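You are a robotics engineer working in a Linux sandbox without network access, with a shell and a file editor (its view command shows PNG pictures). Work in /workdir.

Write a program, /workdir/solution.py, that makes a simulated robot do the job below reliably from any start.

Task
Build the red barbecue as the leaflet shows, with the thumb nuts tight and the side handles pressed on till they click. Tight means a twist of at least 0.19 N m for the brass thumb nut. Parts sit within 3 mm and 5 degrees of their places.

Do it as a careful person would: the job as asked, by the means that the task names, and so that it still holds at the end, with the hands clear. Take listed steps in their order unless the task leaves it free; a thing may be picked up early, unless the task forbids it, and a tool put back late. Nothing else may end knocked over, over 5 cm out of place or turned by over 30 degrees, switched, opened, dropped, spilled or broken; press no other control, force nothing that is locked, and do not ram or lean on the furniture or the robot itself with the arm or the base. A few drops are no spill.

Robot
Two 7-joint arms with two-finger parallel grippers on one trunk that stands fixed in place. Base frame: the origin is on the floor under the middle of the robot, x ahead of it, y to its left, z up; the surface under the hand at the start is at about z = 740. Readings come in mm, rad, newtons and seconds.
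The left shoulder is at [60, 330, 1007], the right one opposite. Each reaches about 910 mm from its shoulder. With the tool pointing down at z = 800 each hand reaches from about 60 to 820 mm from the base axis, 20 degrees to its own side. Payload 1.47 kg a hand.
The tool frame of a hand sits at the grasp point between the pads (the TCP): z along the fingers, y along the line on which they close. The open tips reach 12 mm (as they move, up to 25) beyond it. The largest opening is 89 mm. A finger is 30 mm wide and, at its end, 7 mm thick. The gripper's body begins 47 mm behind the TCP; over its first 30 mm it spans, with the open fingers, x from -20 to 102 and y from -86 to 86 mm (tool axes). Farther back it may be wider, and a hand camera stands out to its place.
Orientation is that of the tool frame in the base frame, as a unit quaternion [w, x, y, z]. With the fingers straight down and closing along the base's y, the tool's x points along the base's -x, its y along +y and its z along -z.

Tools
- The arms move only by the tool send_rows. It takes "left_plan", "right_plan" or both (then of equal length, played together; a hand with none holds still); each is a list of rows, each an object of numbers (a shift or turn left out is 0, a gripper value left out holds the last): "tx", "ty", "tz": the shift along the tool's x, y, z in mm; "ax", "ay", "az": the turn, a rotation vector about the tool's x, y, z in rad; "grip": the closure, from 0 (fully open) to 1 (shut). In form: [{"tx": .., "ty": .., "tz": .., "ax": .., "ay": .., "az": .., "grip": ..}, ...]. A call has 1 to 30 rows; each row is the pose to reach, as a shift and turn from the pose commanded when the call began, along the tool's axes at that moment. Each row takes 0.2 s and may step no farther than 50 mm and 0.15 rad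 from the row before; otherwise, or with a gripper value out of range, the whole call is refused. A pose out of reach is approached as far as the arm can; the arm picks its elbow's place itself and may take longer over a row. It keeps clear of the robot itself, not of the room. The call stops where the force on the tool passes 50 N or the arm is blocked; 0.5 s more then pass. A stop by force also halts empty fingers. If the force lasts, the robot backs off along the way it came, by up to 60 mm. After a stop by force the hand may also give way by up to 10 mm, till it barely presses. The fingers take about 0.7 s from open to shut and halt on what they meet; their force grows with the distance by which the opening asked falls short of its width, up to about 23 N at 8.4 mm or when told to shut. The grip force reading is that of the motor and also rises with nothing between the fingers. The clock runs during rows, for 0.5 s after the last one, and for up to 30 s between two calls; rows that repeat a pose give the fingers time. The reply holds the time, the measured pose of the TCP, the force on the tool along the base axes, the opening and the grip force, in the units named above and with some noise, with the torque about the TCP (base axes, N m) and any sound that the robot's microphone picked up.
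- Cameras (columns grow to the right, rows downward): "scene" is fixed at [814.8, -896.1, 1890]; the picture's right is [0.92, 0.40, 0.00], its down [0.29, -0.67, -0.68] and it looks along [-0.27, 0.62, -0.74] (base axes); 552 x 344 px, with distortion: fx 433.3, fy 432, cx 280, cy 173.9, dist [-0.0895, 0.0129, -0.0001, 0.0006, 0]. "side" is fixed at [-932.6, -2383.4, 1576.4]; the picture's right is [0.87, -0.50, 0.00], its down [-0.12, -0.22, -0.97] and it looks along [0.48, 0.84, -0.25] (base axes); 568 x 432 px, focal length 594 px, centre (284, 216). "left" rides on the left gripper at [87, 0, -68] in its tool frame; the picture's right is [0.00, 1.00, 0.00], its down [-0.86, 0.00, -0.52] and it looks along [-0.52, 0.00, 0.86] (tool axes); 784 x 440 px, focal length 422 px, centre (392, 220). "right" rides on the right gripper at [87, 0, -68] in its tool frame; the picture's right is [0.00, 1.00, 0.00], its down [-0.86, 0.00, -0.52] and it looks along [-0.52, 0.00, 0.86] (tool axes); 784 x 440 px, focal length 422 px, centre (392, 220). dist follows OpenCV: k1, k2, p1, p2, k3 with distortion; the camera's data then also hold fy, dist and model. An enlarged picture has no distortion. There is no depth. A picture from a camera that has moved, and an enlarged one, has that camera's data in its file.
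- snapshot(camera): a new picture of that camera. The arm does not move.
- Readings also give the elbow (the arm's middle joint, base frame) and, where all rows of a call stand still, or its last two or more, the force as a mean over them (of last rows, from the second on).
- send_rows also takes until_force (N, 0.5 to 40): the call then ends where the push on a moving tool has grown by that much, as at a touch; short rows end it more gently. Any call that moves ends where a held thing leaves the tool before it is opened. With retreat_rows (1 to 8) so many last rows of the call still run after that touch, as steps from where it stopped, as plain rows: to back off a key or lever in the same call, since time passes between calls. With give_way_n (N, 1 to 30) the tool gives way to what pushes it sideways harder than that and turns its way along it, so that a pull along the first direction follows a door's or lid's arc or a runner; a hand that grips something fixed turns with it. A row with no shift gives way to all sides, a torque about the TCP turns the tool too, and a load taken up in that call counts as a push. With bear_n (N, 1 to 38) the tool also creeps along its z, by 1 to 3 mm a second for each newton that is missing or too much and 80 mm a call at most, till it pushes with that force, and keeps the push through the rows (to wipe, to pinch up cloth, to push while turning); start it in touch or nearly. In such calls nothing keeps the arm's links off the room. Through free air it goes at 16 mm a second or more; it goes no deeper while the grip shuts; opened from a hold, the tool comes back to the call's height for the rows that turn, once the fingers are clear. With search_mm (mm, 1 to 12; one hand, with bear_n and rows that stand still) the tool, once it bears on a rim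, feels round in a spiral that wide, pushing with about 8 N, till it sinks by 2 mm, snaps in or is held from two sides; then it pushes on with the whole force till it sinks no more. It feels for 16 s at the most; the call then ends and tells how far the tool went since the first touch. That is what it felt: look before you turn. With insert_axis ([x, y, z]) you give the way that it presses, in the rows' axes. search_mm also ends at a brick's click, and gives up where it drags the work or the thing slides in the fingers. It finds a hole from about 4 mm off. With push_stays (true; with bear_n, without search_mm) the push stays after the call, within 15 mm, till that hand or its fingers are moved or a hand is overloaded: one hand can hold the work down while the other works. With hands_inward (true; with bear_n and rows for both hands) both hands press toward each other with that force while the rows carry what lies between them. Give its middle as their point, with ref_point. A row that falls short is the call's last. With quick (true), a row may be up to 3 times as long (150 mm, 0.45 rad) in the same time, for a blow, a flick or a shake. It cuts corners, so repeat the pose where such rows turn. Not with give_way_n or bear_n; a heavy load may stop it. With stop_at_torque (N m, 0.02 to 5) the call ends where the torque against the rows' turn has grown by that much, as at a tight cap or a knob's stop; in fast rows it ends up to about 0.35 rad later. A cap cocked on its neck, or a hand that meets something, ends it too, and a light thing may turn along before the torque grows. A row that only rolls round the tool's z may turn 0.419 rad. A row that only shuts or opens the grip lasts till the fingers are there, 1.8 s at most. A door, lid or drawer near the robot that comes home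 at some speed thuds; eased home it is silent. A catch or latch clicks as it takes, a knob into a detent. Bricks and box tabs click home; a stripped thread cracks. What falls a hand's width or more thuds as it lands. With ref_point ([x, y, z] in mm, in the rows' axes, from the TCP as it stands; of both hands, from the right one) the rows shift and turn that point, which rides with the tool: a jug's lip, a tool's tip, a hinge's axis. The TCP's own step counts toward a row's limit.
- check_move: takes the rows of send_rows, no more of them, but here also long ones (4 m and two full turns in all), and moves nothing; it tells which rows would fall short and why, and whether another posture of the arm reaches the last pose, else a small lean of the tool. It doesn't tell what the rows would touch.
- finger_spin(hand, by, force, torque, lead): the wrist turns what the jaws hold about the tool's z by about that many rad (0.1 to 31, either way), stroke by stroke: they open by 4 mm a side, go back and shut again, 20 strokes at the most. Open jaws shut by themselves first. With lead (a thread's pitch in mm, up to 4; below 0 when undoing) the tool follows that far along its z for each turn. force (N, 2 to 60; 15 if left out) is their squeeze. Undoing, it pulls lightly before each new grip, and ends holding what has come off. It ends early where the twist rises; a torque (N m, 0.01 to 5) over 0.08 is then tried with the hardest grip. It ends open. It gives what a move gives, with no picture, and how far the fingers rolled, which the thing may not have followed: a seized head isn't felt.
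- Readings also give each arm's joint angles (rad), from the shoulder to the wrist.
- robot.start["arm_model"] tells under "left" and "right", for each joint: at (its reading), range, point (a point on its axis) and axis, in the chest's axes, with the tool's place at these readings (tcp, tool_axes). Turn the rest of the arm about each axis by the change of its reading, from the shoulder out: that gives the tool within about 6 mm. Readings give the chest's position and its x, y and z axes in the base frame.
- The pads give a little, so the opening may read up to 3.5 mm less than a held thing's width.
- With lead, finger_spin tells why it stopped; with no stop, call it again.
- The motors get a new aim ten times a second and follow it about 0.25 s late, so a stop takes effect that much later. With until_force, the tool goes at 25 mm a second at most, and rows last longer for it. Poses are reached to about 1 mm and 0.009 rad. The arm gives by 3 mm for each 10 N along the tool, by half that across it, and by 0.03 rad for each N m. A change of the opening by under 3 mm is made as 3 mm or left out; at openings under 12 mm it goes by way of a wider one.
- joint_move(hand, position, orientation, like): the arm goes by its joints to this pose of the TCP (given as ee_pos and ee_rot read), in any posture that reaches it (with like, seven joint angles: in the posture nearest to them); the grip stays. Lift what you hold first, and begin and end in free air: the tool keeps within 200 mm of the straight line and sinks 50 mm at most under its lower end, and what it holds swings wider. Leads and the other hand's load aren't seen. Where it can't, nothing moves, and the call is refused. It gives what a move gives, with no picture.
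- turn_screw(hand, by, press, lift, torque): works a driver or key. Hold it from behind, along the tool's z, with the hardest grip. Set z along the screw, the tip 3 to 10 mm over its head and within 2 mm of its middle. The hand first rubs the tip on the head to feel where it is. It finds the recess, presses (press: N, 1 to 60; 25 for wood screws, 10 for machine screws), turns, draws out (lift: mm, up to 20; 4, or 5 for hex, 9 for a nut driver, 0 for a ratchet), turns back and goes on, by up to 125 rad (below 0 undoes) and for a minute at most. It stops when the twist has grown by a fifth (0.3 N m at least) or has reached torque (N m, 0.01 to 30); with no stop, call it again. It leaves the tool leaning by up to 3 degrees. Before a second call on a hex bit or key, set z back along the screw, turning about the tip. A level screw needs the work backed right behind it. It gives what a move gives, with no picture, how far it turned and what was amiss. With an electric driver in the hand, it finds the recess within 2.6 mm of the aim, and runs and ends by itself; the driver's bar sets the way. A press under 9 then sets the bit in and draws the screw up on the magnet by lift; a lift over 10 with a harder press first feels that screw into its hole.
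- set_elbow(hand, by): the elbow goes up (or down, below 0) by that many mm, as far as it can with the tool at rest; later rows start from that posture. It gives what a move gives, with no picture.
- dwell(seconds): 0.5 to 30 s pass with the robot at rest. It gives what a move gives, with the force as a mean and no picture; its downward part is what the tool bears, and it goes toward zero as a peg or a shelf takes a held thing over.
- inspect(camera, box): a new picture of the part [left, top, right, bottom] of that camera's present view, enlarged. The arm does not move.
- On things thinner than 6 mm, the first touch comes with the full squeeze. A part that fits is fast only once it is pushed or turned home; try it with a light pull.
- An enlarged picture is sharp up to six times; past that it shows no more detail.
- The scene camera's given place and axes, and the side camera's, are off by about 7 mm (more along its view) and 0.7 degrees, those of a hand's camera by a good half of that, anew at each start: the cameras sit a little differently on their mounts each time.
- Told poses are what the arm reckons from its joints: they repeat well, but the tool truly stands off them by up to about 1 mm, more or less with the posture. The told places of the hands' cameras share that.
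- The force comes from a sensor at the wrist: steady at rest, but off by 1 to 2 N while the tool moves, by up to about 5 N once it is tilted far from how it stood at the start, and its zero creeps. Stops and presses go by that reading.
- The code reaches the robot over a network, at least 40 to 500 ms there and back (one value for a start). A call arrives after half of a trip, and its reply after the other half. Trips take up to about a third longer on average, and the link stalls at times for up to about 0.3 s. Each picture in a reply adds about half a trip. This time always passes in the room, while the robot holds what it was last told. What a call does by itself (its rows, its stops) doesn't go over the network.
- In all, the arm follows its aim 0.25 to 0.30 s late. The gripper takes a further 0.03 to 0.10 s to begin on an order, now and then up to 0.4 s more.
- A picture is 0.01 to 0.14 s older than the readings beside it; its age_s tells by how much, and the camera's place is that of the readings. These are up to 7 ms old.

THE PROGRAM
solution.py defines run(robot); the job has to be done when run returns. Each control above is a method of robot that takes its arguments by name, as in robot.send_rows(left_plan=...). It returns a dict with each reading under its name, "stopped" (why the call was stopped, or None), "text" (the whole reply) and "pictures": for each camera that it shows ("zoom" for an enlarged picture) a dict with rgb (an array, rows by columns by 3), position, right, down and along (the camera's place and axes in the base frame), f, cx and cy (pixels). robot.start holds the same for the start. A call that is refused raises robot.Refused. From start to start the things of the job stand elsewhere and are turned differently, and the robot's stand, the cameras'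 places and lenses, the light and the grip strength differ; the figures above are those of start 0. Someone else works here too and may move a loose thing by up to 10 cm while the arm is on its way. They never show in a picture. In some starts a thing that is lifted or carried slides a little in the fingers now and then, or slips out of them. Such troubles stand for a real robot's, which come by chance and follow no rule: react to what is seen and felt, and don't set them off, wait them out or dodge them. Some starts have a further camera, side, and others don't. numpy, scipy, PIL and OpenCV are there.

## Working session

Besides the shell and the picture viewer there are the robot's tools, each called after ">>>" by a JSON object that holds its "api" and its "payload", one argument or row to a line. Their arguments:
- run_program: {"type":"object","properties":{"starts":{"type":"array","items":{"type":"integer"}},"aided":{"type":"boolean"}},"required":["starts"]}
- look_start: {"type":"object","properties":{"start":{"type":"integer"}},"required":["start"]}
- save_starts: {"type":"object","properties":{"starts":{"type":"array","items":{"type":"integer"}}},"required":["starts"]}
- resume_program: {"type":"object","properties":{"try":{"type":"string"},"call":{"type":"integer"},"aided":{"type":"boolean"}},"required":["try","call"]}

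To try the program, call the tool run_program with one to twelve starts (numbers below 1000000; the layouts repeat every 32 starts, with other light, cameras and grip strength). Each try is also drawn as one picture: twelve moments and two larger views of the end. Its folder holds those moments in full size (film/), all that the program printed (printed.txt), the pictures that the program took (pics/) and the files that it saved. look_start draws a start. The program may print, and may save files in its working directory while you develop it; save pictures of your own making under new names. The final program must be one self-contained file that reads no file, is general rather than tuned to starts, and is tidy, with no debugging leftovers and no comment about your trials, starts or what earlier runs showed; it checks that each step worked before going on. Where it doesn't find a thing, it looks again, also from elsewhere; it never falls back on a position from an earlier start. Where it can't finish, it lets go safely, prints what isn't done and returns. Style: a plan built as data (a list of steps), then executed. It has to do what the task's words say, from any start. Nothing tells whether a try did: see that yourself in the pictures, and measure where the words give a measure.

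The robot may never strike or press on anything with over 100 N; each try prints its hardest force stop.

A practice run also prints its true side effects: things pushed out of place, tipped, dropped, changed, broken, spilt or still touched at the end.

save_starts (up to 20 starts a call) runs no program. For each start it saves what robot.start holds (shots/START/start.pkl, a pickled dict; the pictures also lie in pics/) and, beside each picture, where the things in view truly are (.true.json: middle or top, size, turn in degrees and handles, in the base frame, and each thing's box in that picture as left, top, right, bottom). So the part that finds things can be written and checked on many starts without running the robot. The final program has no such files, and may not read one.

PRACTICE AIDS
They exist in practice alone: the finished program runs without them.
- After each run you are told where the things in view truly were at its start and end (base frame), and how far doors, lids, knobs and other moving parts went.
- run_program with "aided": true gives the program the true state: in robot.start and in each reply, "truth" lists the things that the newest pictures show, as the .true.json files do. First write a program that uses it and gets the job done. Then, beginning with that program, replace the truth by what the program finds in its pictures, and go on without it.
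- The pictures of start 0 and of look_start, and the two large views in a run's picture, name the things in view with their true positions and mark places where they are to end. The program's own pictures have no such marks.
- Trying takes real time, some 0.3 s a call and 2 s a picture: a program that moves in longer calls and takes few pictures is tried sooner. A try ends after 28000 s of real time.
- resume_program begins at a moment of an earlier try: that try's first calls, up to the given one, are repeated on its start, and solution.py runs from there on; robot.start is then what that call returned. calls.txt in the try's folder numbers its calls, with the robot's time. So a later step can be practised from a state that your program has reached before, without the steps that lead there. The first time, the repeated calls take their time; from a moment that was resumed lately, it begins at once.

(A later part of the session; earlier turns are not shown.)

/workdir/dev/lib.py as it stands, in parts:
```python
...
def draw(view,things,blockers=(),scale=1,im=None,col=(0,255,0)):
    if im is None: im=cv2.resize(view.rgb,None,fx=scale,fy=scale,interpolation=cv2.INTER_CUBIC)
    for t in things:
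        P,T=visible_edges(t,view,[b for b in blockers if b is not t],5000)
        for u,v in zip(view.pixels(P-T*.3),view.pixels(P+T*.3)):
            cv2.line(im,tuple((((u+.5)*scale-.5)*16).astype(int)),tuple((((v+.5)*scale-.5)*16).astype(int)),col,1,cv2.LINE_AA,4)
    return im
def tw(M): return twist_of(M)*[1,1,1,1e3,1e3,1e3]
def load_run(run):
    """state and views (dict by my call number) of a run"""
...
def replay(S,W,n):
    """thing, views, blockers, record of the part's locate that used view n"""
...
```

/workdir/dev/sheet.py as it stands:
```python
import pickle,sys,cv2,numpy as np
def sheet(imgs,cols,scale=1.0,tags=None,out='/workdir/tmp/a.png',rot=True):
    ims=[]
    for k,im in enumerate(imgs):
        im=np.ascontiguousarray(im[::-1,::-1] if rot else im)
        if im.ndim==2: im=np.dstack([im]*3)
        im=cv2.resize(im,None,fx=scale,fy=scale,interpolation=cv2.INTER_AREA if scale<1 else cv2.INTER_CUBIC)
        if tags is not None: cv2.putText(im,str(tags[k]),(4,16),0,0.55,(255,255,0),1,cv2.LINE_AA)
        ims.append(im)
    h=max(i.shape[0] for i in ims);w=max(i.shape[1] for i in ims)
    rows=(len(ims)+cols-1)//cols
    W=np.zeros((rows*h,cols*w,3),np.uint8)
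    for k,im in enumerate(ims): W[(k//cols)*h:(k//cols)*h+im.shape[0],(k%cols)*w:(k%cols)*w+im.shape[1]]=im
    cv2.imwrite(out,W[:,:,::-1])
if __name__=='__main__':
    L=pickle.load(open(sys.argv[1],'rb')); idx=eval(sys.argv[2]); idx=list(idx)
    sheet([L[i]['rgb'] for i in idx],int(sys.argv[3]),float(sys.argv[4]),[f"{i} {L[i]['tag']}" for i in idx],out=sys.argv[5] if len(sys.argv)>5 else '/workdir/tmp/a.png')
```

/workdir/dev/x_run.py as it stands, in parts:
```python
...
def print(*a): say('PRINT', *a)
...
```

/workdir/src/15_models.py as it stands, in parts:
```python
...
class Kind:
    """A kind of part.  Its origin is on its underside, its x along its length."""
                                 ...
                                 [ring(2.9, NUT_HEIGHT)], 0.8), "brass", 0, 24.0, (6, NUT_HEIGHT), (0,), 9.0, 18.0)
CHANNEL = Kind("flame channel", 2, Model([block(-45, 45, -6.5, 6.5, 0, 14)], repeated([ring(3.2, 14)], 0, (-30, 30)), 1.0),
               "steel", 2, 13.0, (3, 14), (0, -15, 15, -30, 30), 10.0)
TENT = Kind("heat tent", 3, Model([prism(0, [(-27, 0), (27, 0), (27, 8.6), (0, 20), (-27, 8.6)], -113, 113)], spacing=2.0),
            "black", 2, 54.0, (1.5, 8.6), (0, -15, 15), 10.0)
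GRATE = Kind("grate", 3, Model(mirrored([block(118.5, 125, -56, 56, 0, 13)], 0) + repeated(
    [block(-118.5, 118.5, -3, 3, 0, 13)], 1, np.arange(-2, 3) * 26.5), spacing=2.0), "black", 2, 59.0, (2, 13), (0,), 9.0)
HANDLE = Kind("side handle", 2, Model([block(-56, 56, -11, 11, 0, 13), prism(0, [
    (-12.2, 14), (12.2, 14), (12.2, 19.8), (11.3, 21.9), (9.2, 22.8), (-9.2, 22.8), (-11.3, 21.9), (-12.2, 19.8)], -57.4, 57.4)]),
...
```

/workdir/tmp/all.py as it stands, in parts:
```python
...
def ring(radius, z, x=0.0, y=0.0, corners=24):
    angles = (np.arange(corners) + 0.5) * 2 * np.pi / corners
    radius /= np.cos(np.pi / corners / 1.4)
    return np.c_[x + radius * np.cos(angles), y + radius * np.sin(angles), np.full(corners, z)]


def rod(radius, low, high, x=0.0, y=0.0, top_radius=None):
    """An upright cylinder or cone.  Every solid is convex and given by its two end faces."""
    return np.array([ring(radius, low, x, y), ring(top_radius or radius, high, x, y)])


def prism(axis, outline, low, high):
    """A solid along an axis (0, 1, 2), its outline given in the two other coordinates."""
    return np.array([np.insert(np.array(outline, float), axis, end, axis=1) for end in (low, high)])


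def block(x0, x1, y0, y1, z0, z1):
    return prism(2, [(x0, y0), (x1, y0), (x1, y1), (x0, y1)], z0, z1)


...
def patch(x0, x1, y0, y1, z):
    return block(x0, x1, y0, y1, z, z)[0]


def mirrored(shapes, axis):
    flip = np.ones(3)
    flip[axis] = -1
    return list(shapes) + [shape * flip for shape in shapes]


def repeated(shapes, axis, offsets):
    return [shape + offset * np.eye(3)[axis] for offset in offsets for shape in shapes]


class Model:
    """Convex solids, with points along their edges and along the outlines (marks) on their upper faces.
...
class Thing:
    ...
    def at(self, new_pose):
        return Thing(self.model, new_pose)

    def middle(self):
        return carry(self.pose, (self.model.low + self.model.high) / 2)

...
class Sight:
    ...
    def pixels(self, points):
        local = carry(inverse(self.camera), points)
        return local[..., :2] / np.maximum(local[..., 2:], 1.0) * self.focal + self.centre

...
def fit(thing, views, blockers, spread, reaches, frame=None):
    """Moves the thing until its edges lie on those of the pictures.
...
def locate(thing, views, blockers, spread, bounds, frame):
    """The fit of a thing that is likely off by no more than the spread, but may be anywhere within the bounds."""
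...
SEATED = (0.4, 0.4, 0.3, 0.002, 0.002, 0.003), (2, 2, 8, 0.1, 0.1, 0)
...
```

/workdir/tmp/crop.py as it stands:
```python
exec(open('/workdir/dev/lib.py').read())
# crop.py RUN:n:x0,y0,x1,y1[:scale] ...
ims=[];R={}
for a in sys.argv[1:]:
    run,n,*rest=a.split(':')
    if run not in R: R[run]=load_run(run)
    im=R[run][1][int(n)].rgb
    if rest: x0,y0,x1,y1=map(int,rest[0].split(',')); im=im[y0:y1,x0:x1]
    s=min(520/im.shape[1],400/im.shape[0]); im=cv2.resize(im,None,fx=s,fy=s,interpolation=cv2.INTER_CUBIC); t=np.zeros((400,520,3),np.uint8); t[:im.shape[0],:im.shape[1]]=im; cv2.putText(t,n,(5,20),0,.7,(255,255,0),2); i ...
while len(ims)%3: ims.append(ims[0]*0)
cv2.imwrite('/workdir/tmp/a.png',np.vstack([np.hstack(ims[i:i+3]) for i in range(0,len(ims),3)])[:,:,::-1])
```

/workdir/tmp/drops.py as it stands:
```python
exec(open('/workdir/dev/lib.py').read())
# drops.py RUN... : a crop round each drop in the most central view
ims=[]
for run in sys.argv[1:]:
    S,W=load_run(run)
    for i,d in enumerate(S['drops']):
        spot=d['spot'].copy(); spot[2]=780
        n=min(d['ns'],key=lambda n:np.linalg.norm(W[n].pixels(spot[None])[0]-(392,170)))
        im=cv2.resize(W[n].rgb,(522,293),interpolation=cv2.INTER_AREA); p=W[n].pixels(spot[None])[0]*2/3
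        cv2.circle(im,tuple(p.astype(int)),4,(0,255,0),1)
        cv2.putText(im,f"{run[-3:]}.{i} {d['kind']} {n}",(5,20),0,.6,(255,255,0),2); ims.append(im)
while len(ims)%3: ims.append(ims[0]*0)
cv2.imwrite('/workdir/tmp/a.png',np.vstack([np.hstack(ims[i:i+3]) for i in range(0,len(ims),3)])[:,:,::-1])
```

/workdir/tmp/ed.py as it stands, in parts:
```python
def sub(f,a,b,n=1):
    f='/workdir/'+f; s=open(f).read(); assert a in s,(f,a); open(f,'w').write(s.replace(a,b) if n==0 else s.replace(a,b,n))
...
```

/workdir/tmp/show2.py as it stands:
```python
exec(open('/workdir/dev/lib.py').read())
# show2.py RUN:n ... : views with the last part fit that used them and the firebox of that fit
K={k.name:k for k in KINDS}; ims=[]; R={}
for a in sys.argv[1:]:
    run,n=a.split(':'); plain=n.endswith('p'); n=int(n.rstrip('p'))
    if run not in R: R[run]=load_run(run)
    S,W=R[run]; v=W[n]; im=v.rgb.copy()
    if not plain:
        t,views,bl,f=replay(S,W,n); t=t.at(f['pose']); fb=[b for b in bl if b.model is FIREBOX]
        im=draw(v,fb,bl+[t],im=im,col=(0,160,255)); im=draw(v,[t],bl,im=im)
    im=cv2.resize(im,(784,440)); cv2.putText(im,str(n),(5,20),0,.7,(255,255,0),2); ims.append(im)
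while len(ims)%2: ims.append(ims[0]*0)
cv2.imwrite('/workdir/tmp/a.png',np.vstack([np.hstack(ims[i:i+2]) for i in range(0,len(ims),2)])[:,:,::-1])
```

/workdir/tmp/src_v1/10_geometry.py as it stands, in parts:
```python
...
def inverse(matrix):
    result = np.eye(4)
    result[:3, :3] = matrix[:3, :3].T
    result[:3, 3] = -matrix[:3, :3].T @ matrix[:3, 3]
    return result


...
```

```bash
cd /workdir && python3 tmp/drops.py 036_start219 036_start220 036_start221 && python3 - <<'E'
exec(open('/workdir/dev/lib.py').read())
S,W=load_run('036_start226')
for n,c,k,r in S['trace']:
    if n==251: 
        for t in r['truth']: print(t)
E
```

```text
{'name': 'red firebox', 'centre': [502.0, 134.0, 796.0], 'size': [462.0, 290.0, 111.0], 'yaw': -93.0, 'tilt': 0, 'foot_top_z': [740.0, 851.0]}
{'name': 'short burner tube', 'centre': [511.0, -145.0, 749.0], 'size': [28.0, 202.0, 19.0], 'yaw': 87.0, 'tilt': 0, 'foot_top_z': [740.0, 759.0]}
{'name': 'short heat tent', 'centre': [524.0, 23.0, 820.0], 'size': [54.0, 226.0, 20.0], 'yaw': 18.0, 'tilt': 86, 'foot_top_z': [785.0, 856.0]}
{'name': 'narrow iron grate', 'centre': [359.0, 466.0, 746.0], 'size': [112.0, 250.0, 13.0], 'yaw': -89.0, 'tilt': 0, 'foot_top_z': [740.0, 753.0]}
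{'name': 'short burner tube', 'centre': [377.0, -216.0, 749.0], 'size': [28.0, 202.0, 19.0], 'yaw': -79.0, 'tilt': 0, 'foot_top_z': [740.0, 759.0]}
{'name': 'short heat tent', 'centre': [671.0, -309.0, 750.0], 'size': [54.0, 226.0, 20.0], 'yaw': -180.0, 'tilt': 0, 'foot_top_z': [740.0, 760.0]}
{'name': 'narrow iron grate', 'centre': [476.0, 454.0, 791.0], 'size': [112.0, 250.0, 13.0], 'yaw': 1.0, 'tilt': 21, 'foot_top_z': [740.0, 842.0]}
{'name': 'short burner tube', 'centre': [340.0, -286.0, 749.0], 'size': [28.0, 202.0, 19.0], 'yaw': -89.0, 'tilt': 0, 'foot_top_z': [740.0, 759.0]}
{'name': 'short heat tent', 'centre': [870.0, -280.0, 750.0], 'size': [54.0, 226.0, 20.0], 'yaw': 11.0, 'tilt': 0, 'foot_top_z': [740.0, 760.0]}
{'name': 'narrow iron grate', 'centre': [590.0, 560.0, 746.0], 'size': [112.0, 250.0, 13.0], 'yaw': -4.0, 'tilt': 0, 'foot_top_z': [740.0, 753.0]}
{'name': 'flame channel', 'centre': [277.0, 359.0, 747.0], 'size': [90.0, 13.0, 14.0], 'yaw': -5.0, 'tilt': 0, 'foot_top_z': [740.0, 754.0]}
{'name': 'rack post', 'centre': [527.0, -362.0, 746.0], 'size': [12.0, 12.0, 124.0], 'yaw': -135.0, 'tilt': 90, 'foot_top_z': [738.0, 754.0]}
{'name': 'flame channel', 'centre': [238.0, -60.0, 746.0], 'size': [90.0, 13.0, 14.0], 'yaw': 157.0, 'tilt': 90, 'foot_top_z': [740.0, 753.0]}
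{'name': 'rack post', 'centre': [449.0, -396.0, 806.0], 'size': [12.0, 12.0, 124.0], 'yaw': -91.0, 'tilt': 0, 'foot_top_z': [744.0, 868.0]}
{'name': 'warming rack', 'centre': [411.0, 133.0, 855.0], 'size': [403.0, 56.0, 16.0], 'yaw': -92.0, 'tilt': 1, 'foot_top_z': [842.0, 867.0]}
{'name': 'grease cup', 'centre': [453.0, -75.0, 765.0], 'size': [51.0, 51.0, 42.0], 'yaw': -51.0, 'tilt': 80, 'foot_top_z': [727.0, 802.0]}
```

View /workdir/tmp/a.png

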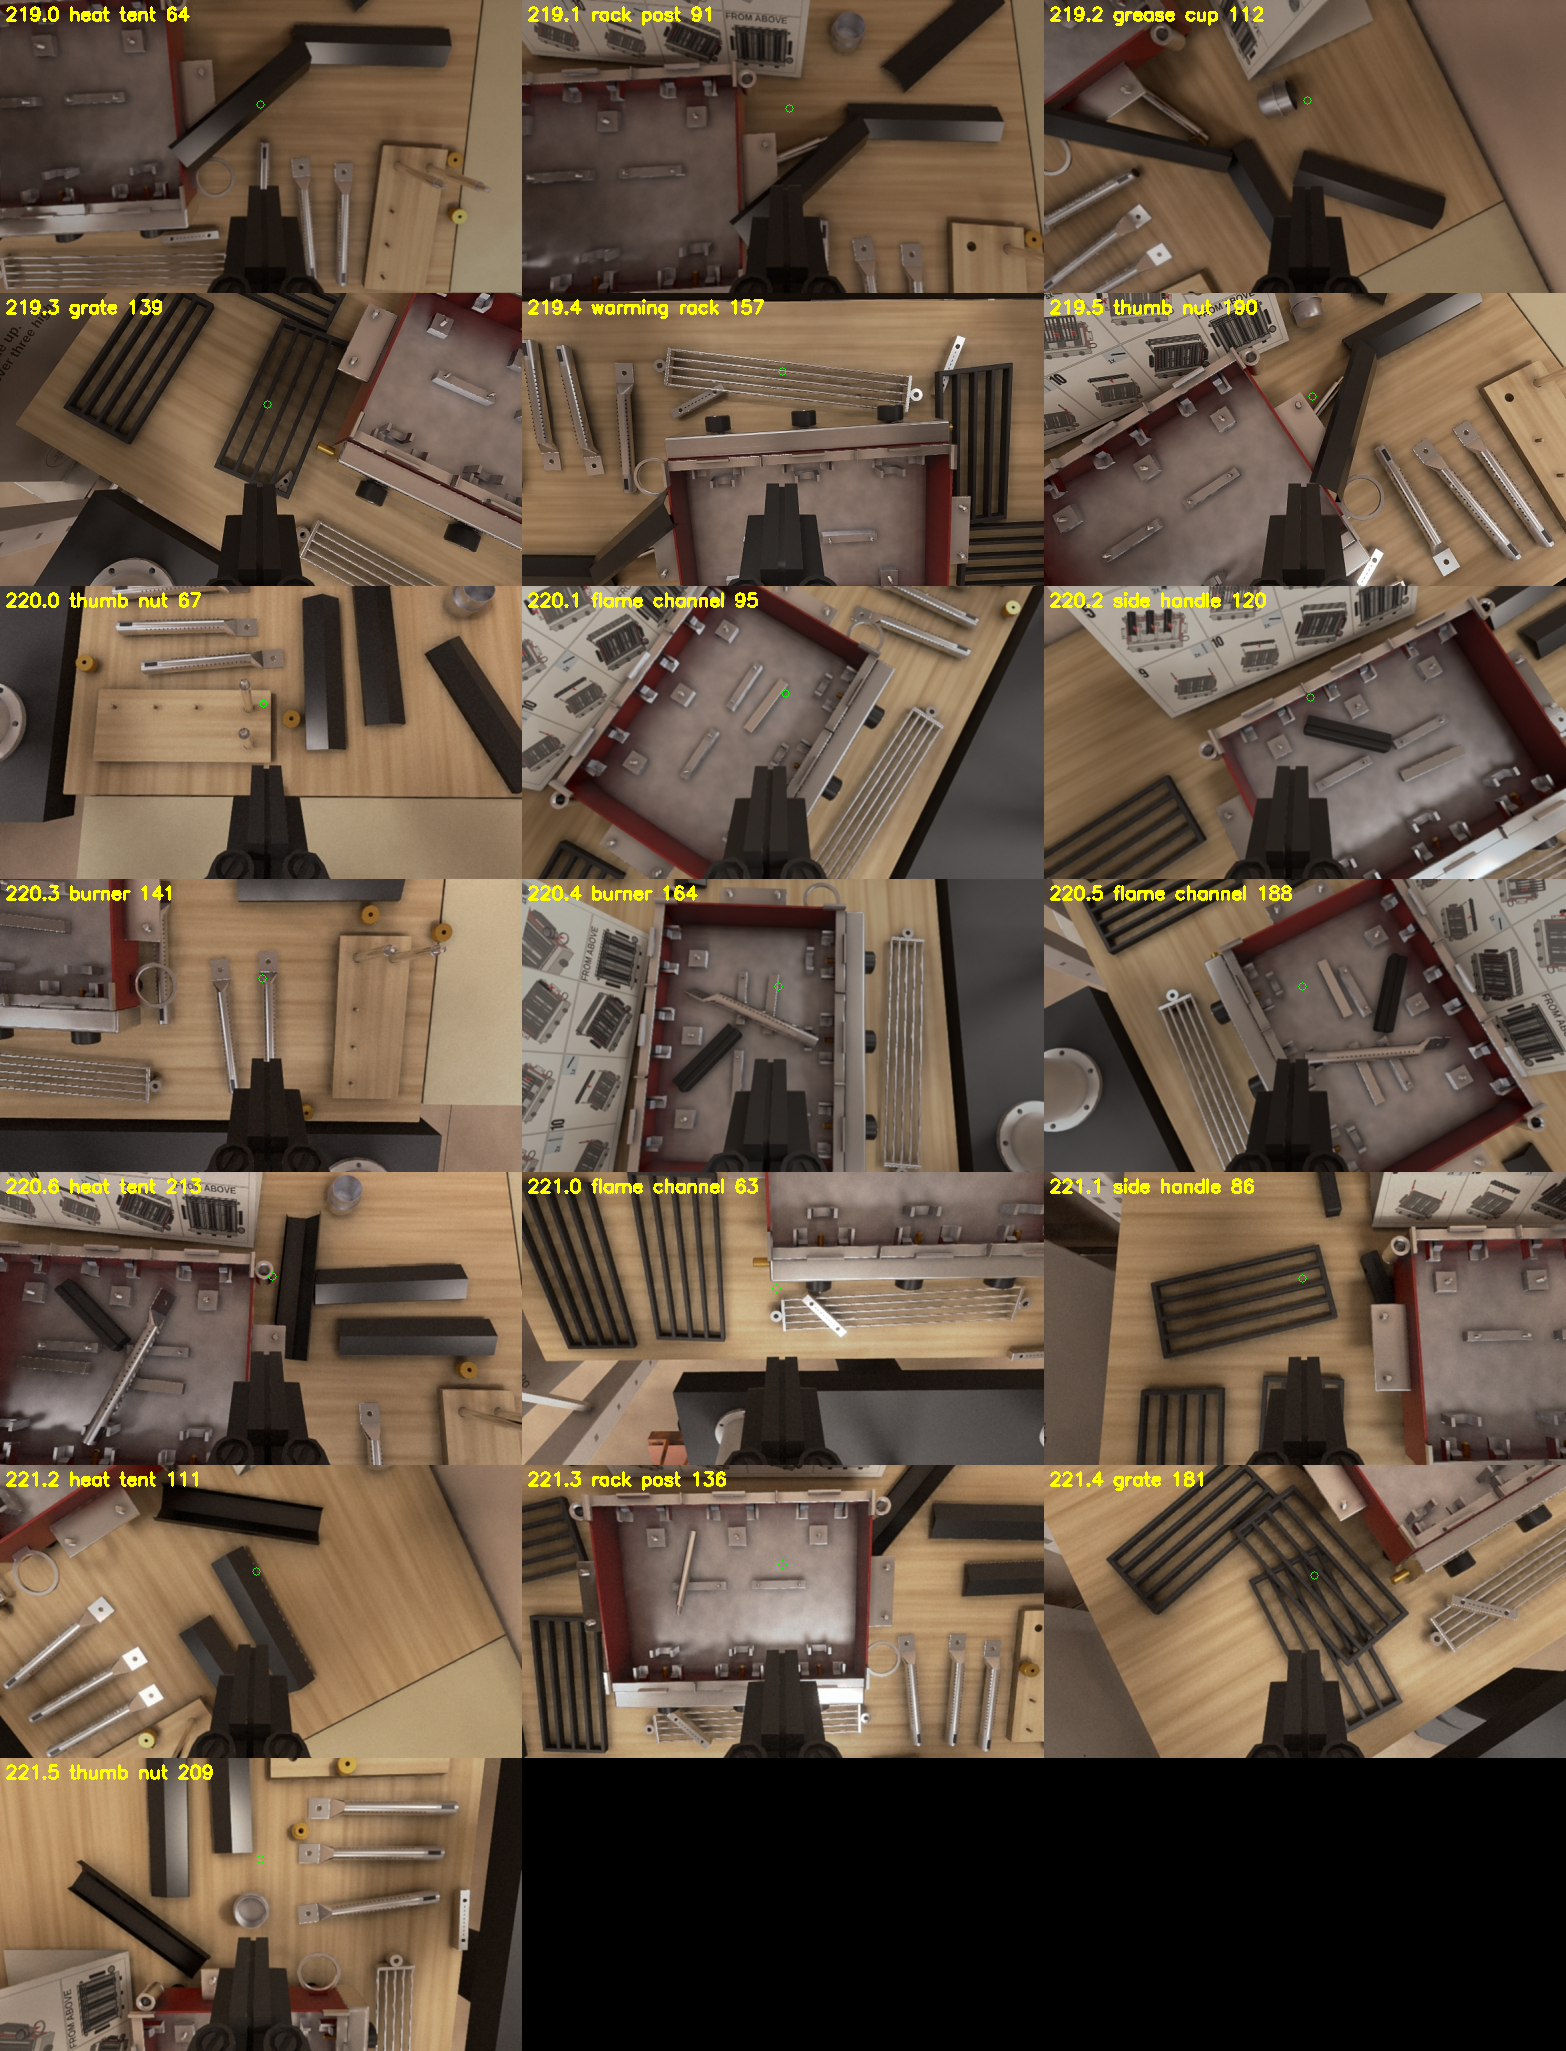

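```bash
cd /workdir && cat tmp/ed.py && cp -r src tmp/src_ctx8 && python3 tmp/crop.py 036_start220:95:330,100,470,260 036_start220:120:400,130,700,330 036_start221:111:200,0,520,140 036_start221:209:80,120,340,340 036_start219:112:280,70,420,200 036_start221:136:190,70,330,240 036_start220:164:230,130,470,270 036_start218:153:380,10,620,290 036_start226:241:330,190,450,310
```

```text
def sub(f,a,b,n=1):
    f='/workdir/'+f; s=open(f).read(); assert a in s,(f,a); open(f,'w').write(s.replace(a,b) if n==0 else s.replace(a,b,n))
def between(f,a,b,new):
    f='/workdir/'+f; s=open(f).read(); i=s.index(a); j=s.index(b,i+1) if b else len(s); open(f,'w').write(s[:i]+new+s[j:])
```

View /workdir/tmp/a.png

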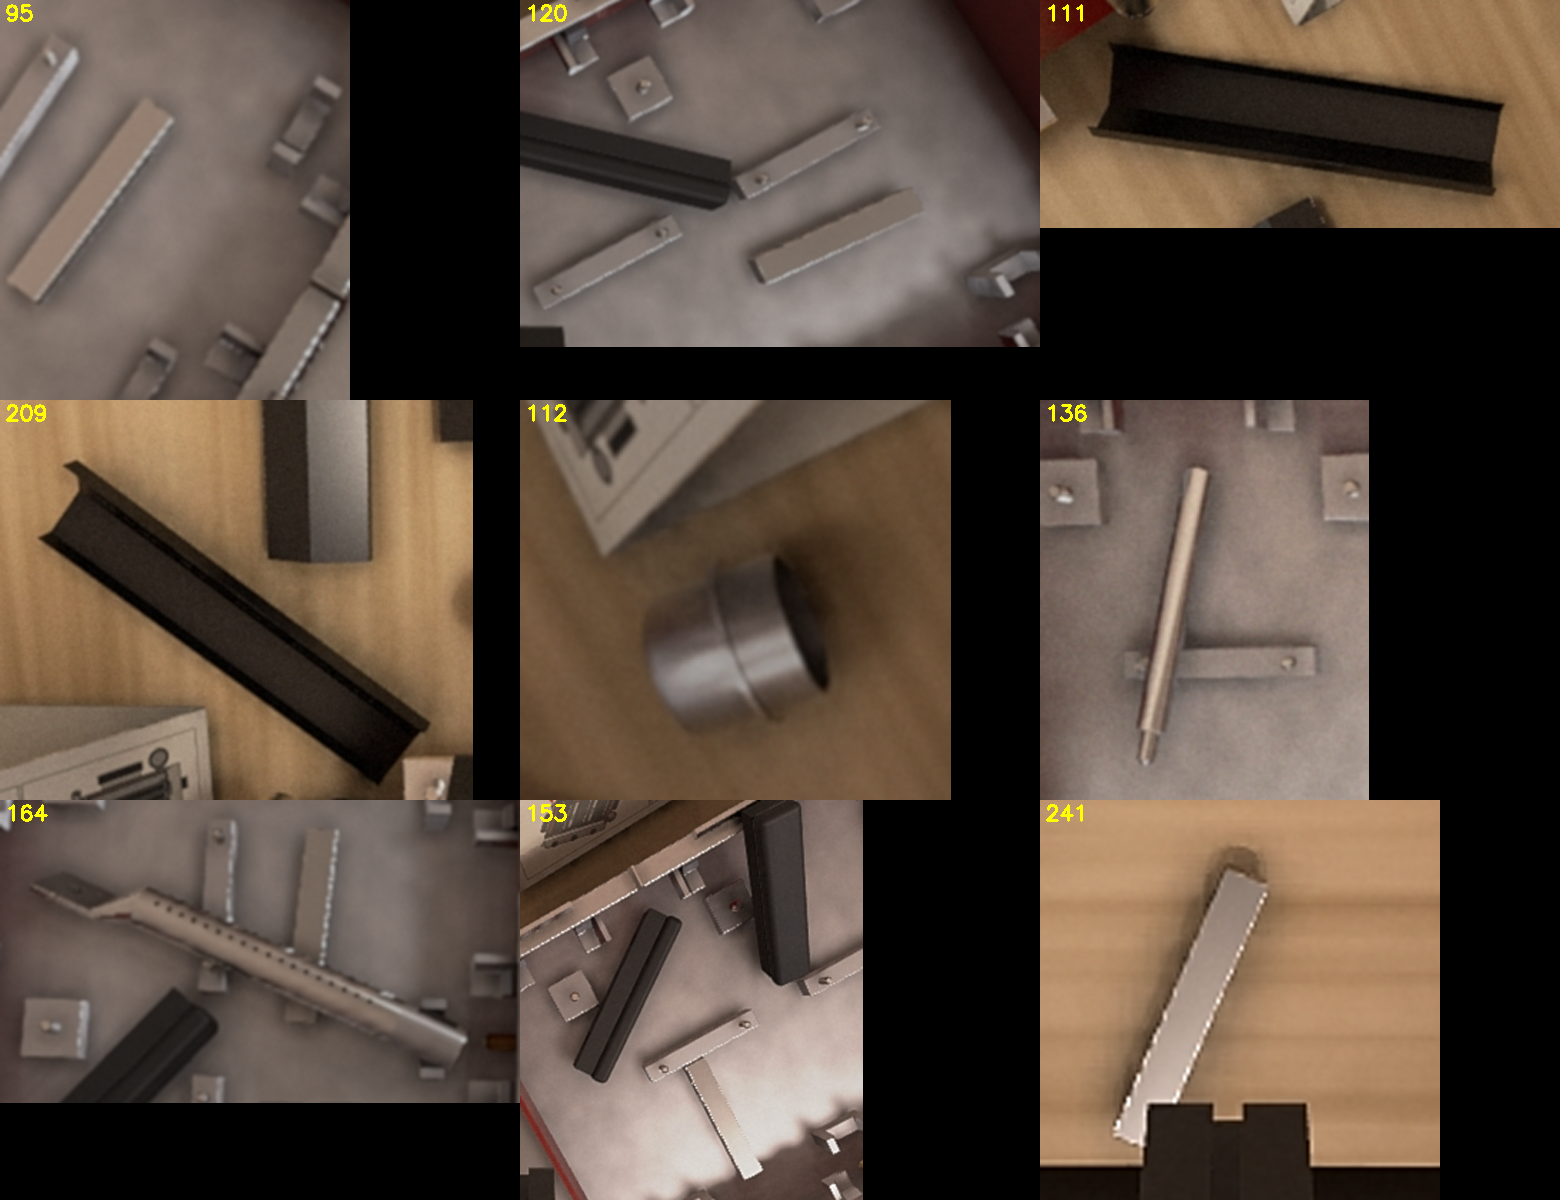

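```bash
cd /workdir && grep -n "loc flame\|loc heat\|loc side\|loc grease\|loc warm" runs/035_start217/dev.txt | cut -c1-90
```

```text
120:[317]    loc flame channel [317] 0.85/0.75 moved [0.1 0.7 0.1 0.1 0.5 3. ]
124:[325]    loc flame channel [324, 325] 0.78/0.78 moved [ 0.2  0.4 -1.   5.3  2.9 -1.1]
126:[330]    loc flame channel [329, 330] 0.80/0.79 moved [ 0.2 -0.2  0.   0.7  2.   0.4]
129:[334]    loc flame channel [333, 334] 0.72/0.70 moved [ 0.5  0.8  0.2  0.8 -0.1 -0.5]
135:[342]    loc flame channel [342] 0.91/0.86 moved [-1.   0.4 -0.2 -0.1  0.2 -2.1]
139:[351]    loc flame channel [349, 351] 0.77/0.78 moved [ 1.5  0.2 -0.8  7.   3.4  1.7]
141:[356]    loc flame channel [355, 356] 0.77/0.77 moved [-0.1 -0.1  0.   0.1  0.2 -0.6]
144:[360]    loc flame channel [359, 360] 0.76/0.75 moved [ 0.1  0.5  0.3  0.7 -0.3  2.8]
150:[365]    loc heat tent [365] 0.84/0.84 moved [ 0.3  0.   0.9 -0.5  0.7  0.5]
154:[373]    loc heat tent [372, 373] 0.84/0.78 moved [ 0.5  0.4  0.6 -1.5 -2.   1.9]
156:[378]    loc heat tent [377, 378] 0.84/0.69 moved [ 0.4 -0.6 -0.8 -1.6  1.3  0.7]
159:[382]    loc heat tent [381, 382] 0.83/0.69 moved [ 0.5  0.5  0.4 -1.1  0.5  0. ]
165:[388]    loc heat tent [388] 0.90/0.90 moved [-0.7  0.2  0.9  0.5  0.4  0.9]
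169:[396]    loc heat tent [395, 396] 0.87/0.80 moved [ 1.  -0.3 -1.  -3.   6.  -4.2]
171:[401]    loc heat tent [400, 401] 0.76/0.59 moved [-0.1  0.2  0.6 -0.8 -2.2  2.6]
174:[405]    loc heat tent [404, 405] 0.75/0.62 moved [ 0.1 -0.3  0.2 -1.7  0.5 -4. ]
179:[410]    loc heat tent [410] 0.86/0.84 moved [-0.1  0.5  1.  -0.4  2.2 -0.6]
184:[419]    loc heat tent [419] 0.82/0.81 moved [ 1.3 -0.7 -0.1 -0.2 -0.   0.5]
188:[427]    loc heat tent [426, 427] 0.80/0.63 moved [ 1.5 -0.2  3.4 -1.7  3.5 -4.7]
190:[432]    loc heat tent [431, 432] 0.76/0.55 moved [-0.9 -0.1  0.5 -0.6 -0.1  3.9]
193:[436]    loc heat tent [435, 436] 0.74/0.64 moved [-0.1  0.1  0.3 -1.7 -0.2 -7.2]
244:[512]    loc side handle [512] 0.68/0.66 moved [-0.1 -0.3  0.  -0.  -0.   0.4]
248:[520]    loc side handle [519, 520] 0.63/0.56 moved [ 0.4  0.2 -1.7  6.2 -0.2 -3.8]
250:[525]    loc side handle [524, 525] 0.60/0.52 moved [-0.1  0.7 -0.2  0.6 -7.5 -0.6]
255:[531]    loc side handle [530, 531] 0.65/0.53 moved [-0.1 -0.4  0.6 -0.5  0.3  2.2]
260:[535]    loc side handle [535] 0.69/0.68 moved [-0.3 -0.6 -0.3  1.4 -1.6 -0.1]
265:[544]    loc side handle [544] 0.70/0.62 moved [ 0.9  0.9  0.7  0.7  0.4 36.1]
269:[553]    loc side handle [552, 553] 0.65/0.48 moved [-0.7  0.9 -1.1  7.7 -8.5 -6.3]
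271:[558]    loc side handle [557, 558] 0.59/0.49 moved [ 0.5 -0.6  0.7  0.7 -6.3 -1.6]
276:[564]    loc side handle [563, 564] 0.61/0.52 moved [ 0.7  0.4 -0.2  0.6  2.9 -0.3]
282:[570]    loc grease cup [570] 0.78/0.76 moved [-0.1 -0.1  0.4  0.6  0.6 -2.7]
286:[579]    loc grease cup [578, 579] 0.71/0.70 moved [-0.3  0.4 -0.7 -6.5 -6.4 -3.4]
288:[584]    loc grease cup [583, 584] 0.69/0.67 moved [ 0.3 -0.1  0.  -1.6  1.3 -0.3]
291:[588]    loc grease cup [587, 588] 0.59/0.56 moved [ 0.5 -0.8 -0.2 -1.   0.1 -0. ]
327:[646]    loc warming rack [646] 0.67/0.65 moved [ 0.4  2.3 -1.1 -1.  -0.8 -0.5]
331:[656]    loc warming rack [654, 656] 0.67/0.57 moved [ 1.1 -0.1 -0.1 -2.4 -4.7 -3.3]
333:[661]    loc warming rack [660, 661] 0.68/0.61 moved [ 0.1  0.4  0.1  3.9 -0.4  1. ]
336:[665]    loc warming rack [664, 665] 0.68/0.58 moved [-0.8 -0.1 -0.3 -0.7  1.9 -0.3]
```

```bash
cd /workdir && python3 tmp/show2.py 035_start217:317p 035_start217:325p 035_start217:373p 035_start217:396p 035_start217:520p 035_start217:553p 035_start217:579p 035_start217:656p
```

```text
(no output)
```

View /workdir/tmp/a.png

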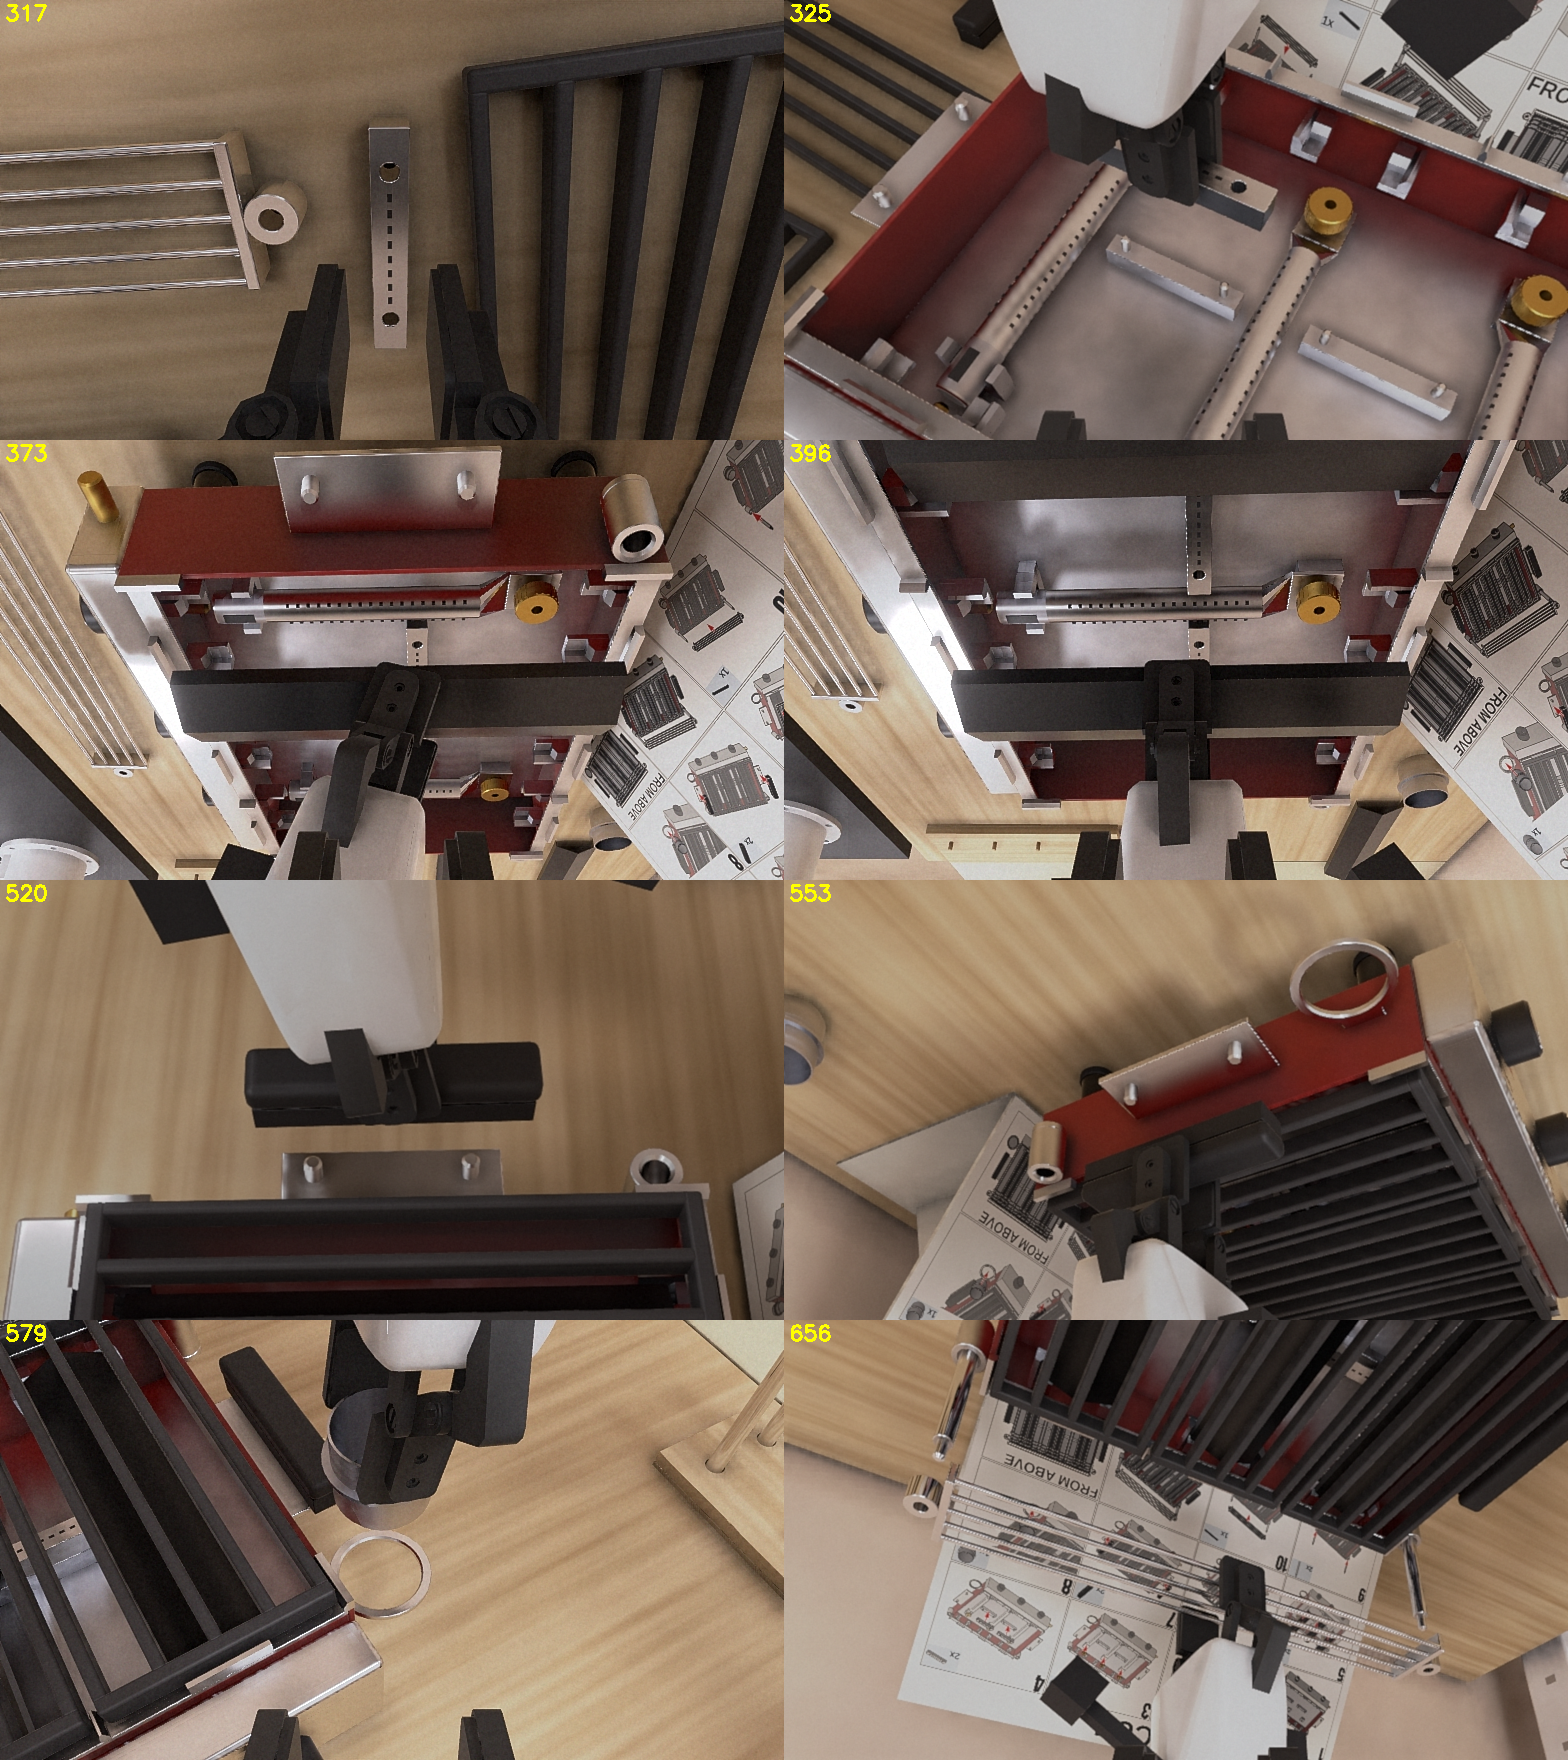

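```bash
cd /workdir/tmp && python3 - <<'E'
from ed import *
sub('src/15_models.py','''CHANNEL = Kind("flame channel", 2, Model([block(-45, 45, -6.5, 6.5, 0, 14)], repeated([ring(3.2, 14)], 0, (-30, 30)), 1.0),
               "steel", 2, 13.0, (3, 14), (0, -15, 15, -30, 30), 10.0)
TENT = Kind("heat tent", 3, Model([prism(0, [(-27, 0), (27, 0), (27, 8.6), (0, 20), (-27, 8.6)], -113, 113)], spacing=2.0),
            "black", 2, 54.0, (1.5, 8.6), (0, -15, 15), 10.0)''',
'''CHANNEL = Kind("flame channel", 2, Model(
    [block(-45, 45, -6.5, 6.5, 0, 14)],
    mirrored([ring(3.2, 14, 30)], 0) + repeated([patch(-1.5, 1.5, -0.7, 0.7, 14)], 0, 6 * np.arange(-3, 4)), 1.0,
    mirrored([rod(3.2, -0.1, 0, 30)], 0)), "steel", 2, 13.0, (3, 14), (0, -15, 15, -30, 30), 10.0)
TENT = Kind("heat tent", 3, Model(mirrored([prism(0, [(0, 20), (27, 8.6), (26, 7.9), (0, 18.9)], -113, 113),
                                            block(-113, 113, 26, 27, 0, 8.6)], 1), spacing=2.0),
            "black", 2, 54.0, (1.5, 8.6), (0, -15, 15), 10.0)''')
E
cd /workdir && python3 - <<'E'
exec(open('/workdir/dev/lib.py').read())
S,W=load_run('035_start217'); ims=[]
for n in (317,325):
    t,views,bl,f=replay(S,W,n); r=fit(t.at(f['pose']),views,bl,SEATED[0],(.8,.4)); t=t.at(r.pose); print(r.match,r.weakest)
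    v=W[n]; im=draw(v,[t],bl,scale=4); p=v.pixels(t.middle()[None])[0]*4; x,y=p.astype(int); ims.append(im[max(y-560,0):y+340,x-350:x+350][:800])
cv2.imwrite('tmp/a.png',np.hstack(ims)[:,:,::-1])
for n in (365,373,378,382,396,401,405,427,436):
    t,views,bl,f=replay(S,W,n); r=locate(t,views,bl,*f['doubt'],f['frame']); print(n,'%.2f %.2f'%(r.match,r.weakest),tw(inverse(f['pose'])@r.pose))
E
```

```text
0.8214259626643261 0.7817807796593172
0.7639298040886314 0.7240112717695045
365 0.83 0.83 [-0.02 -0.    0.13 -0.72  0.01  0.22]
373 0.84 0.75 [ 0.06  0.07  0.05 -0.23  0.79 -0.96]
378 0.85 0.72 [ 0.02  0.05  0.06 -0.58  0.69 -0.62]
382 0.84 0.71 [ 0.    0.03  0.03 -0.81  0.3  -0.29]
396 0.86 0.78 [ 0.03  0.05  0.04 -0.71  0.62 -0.7 ]
401 0.78 0.59 [ 0.01 -0.01  0.03  0.5   0.08  0.19]
405 0.77 0.63 [-0.   -0.01  0.05 -0.35  0.18 -0.07]
427 0.79 0.57 [ 0.04  0.11  0.08  0.22  0.75 -0.83]
436 0.76 0.65 [ 0.02 -0.    0.06 -0.32 -0.02 -0.14]
```

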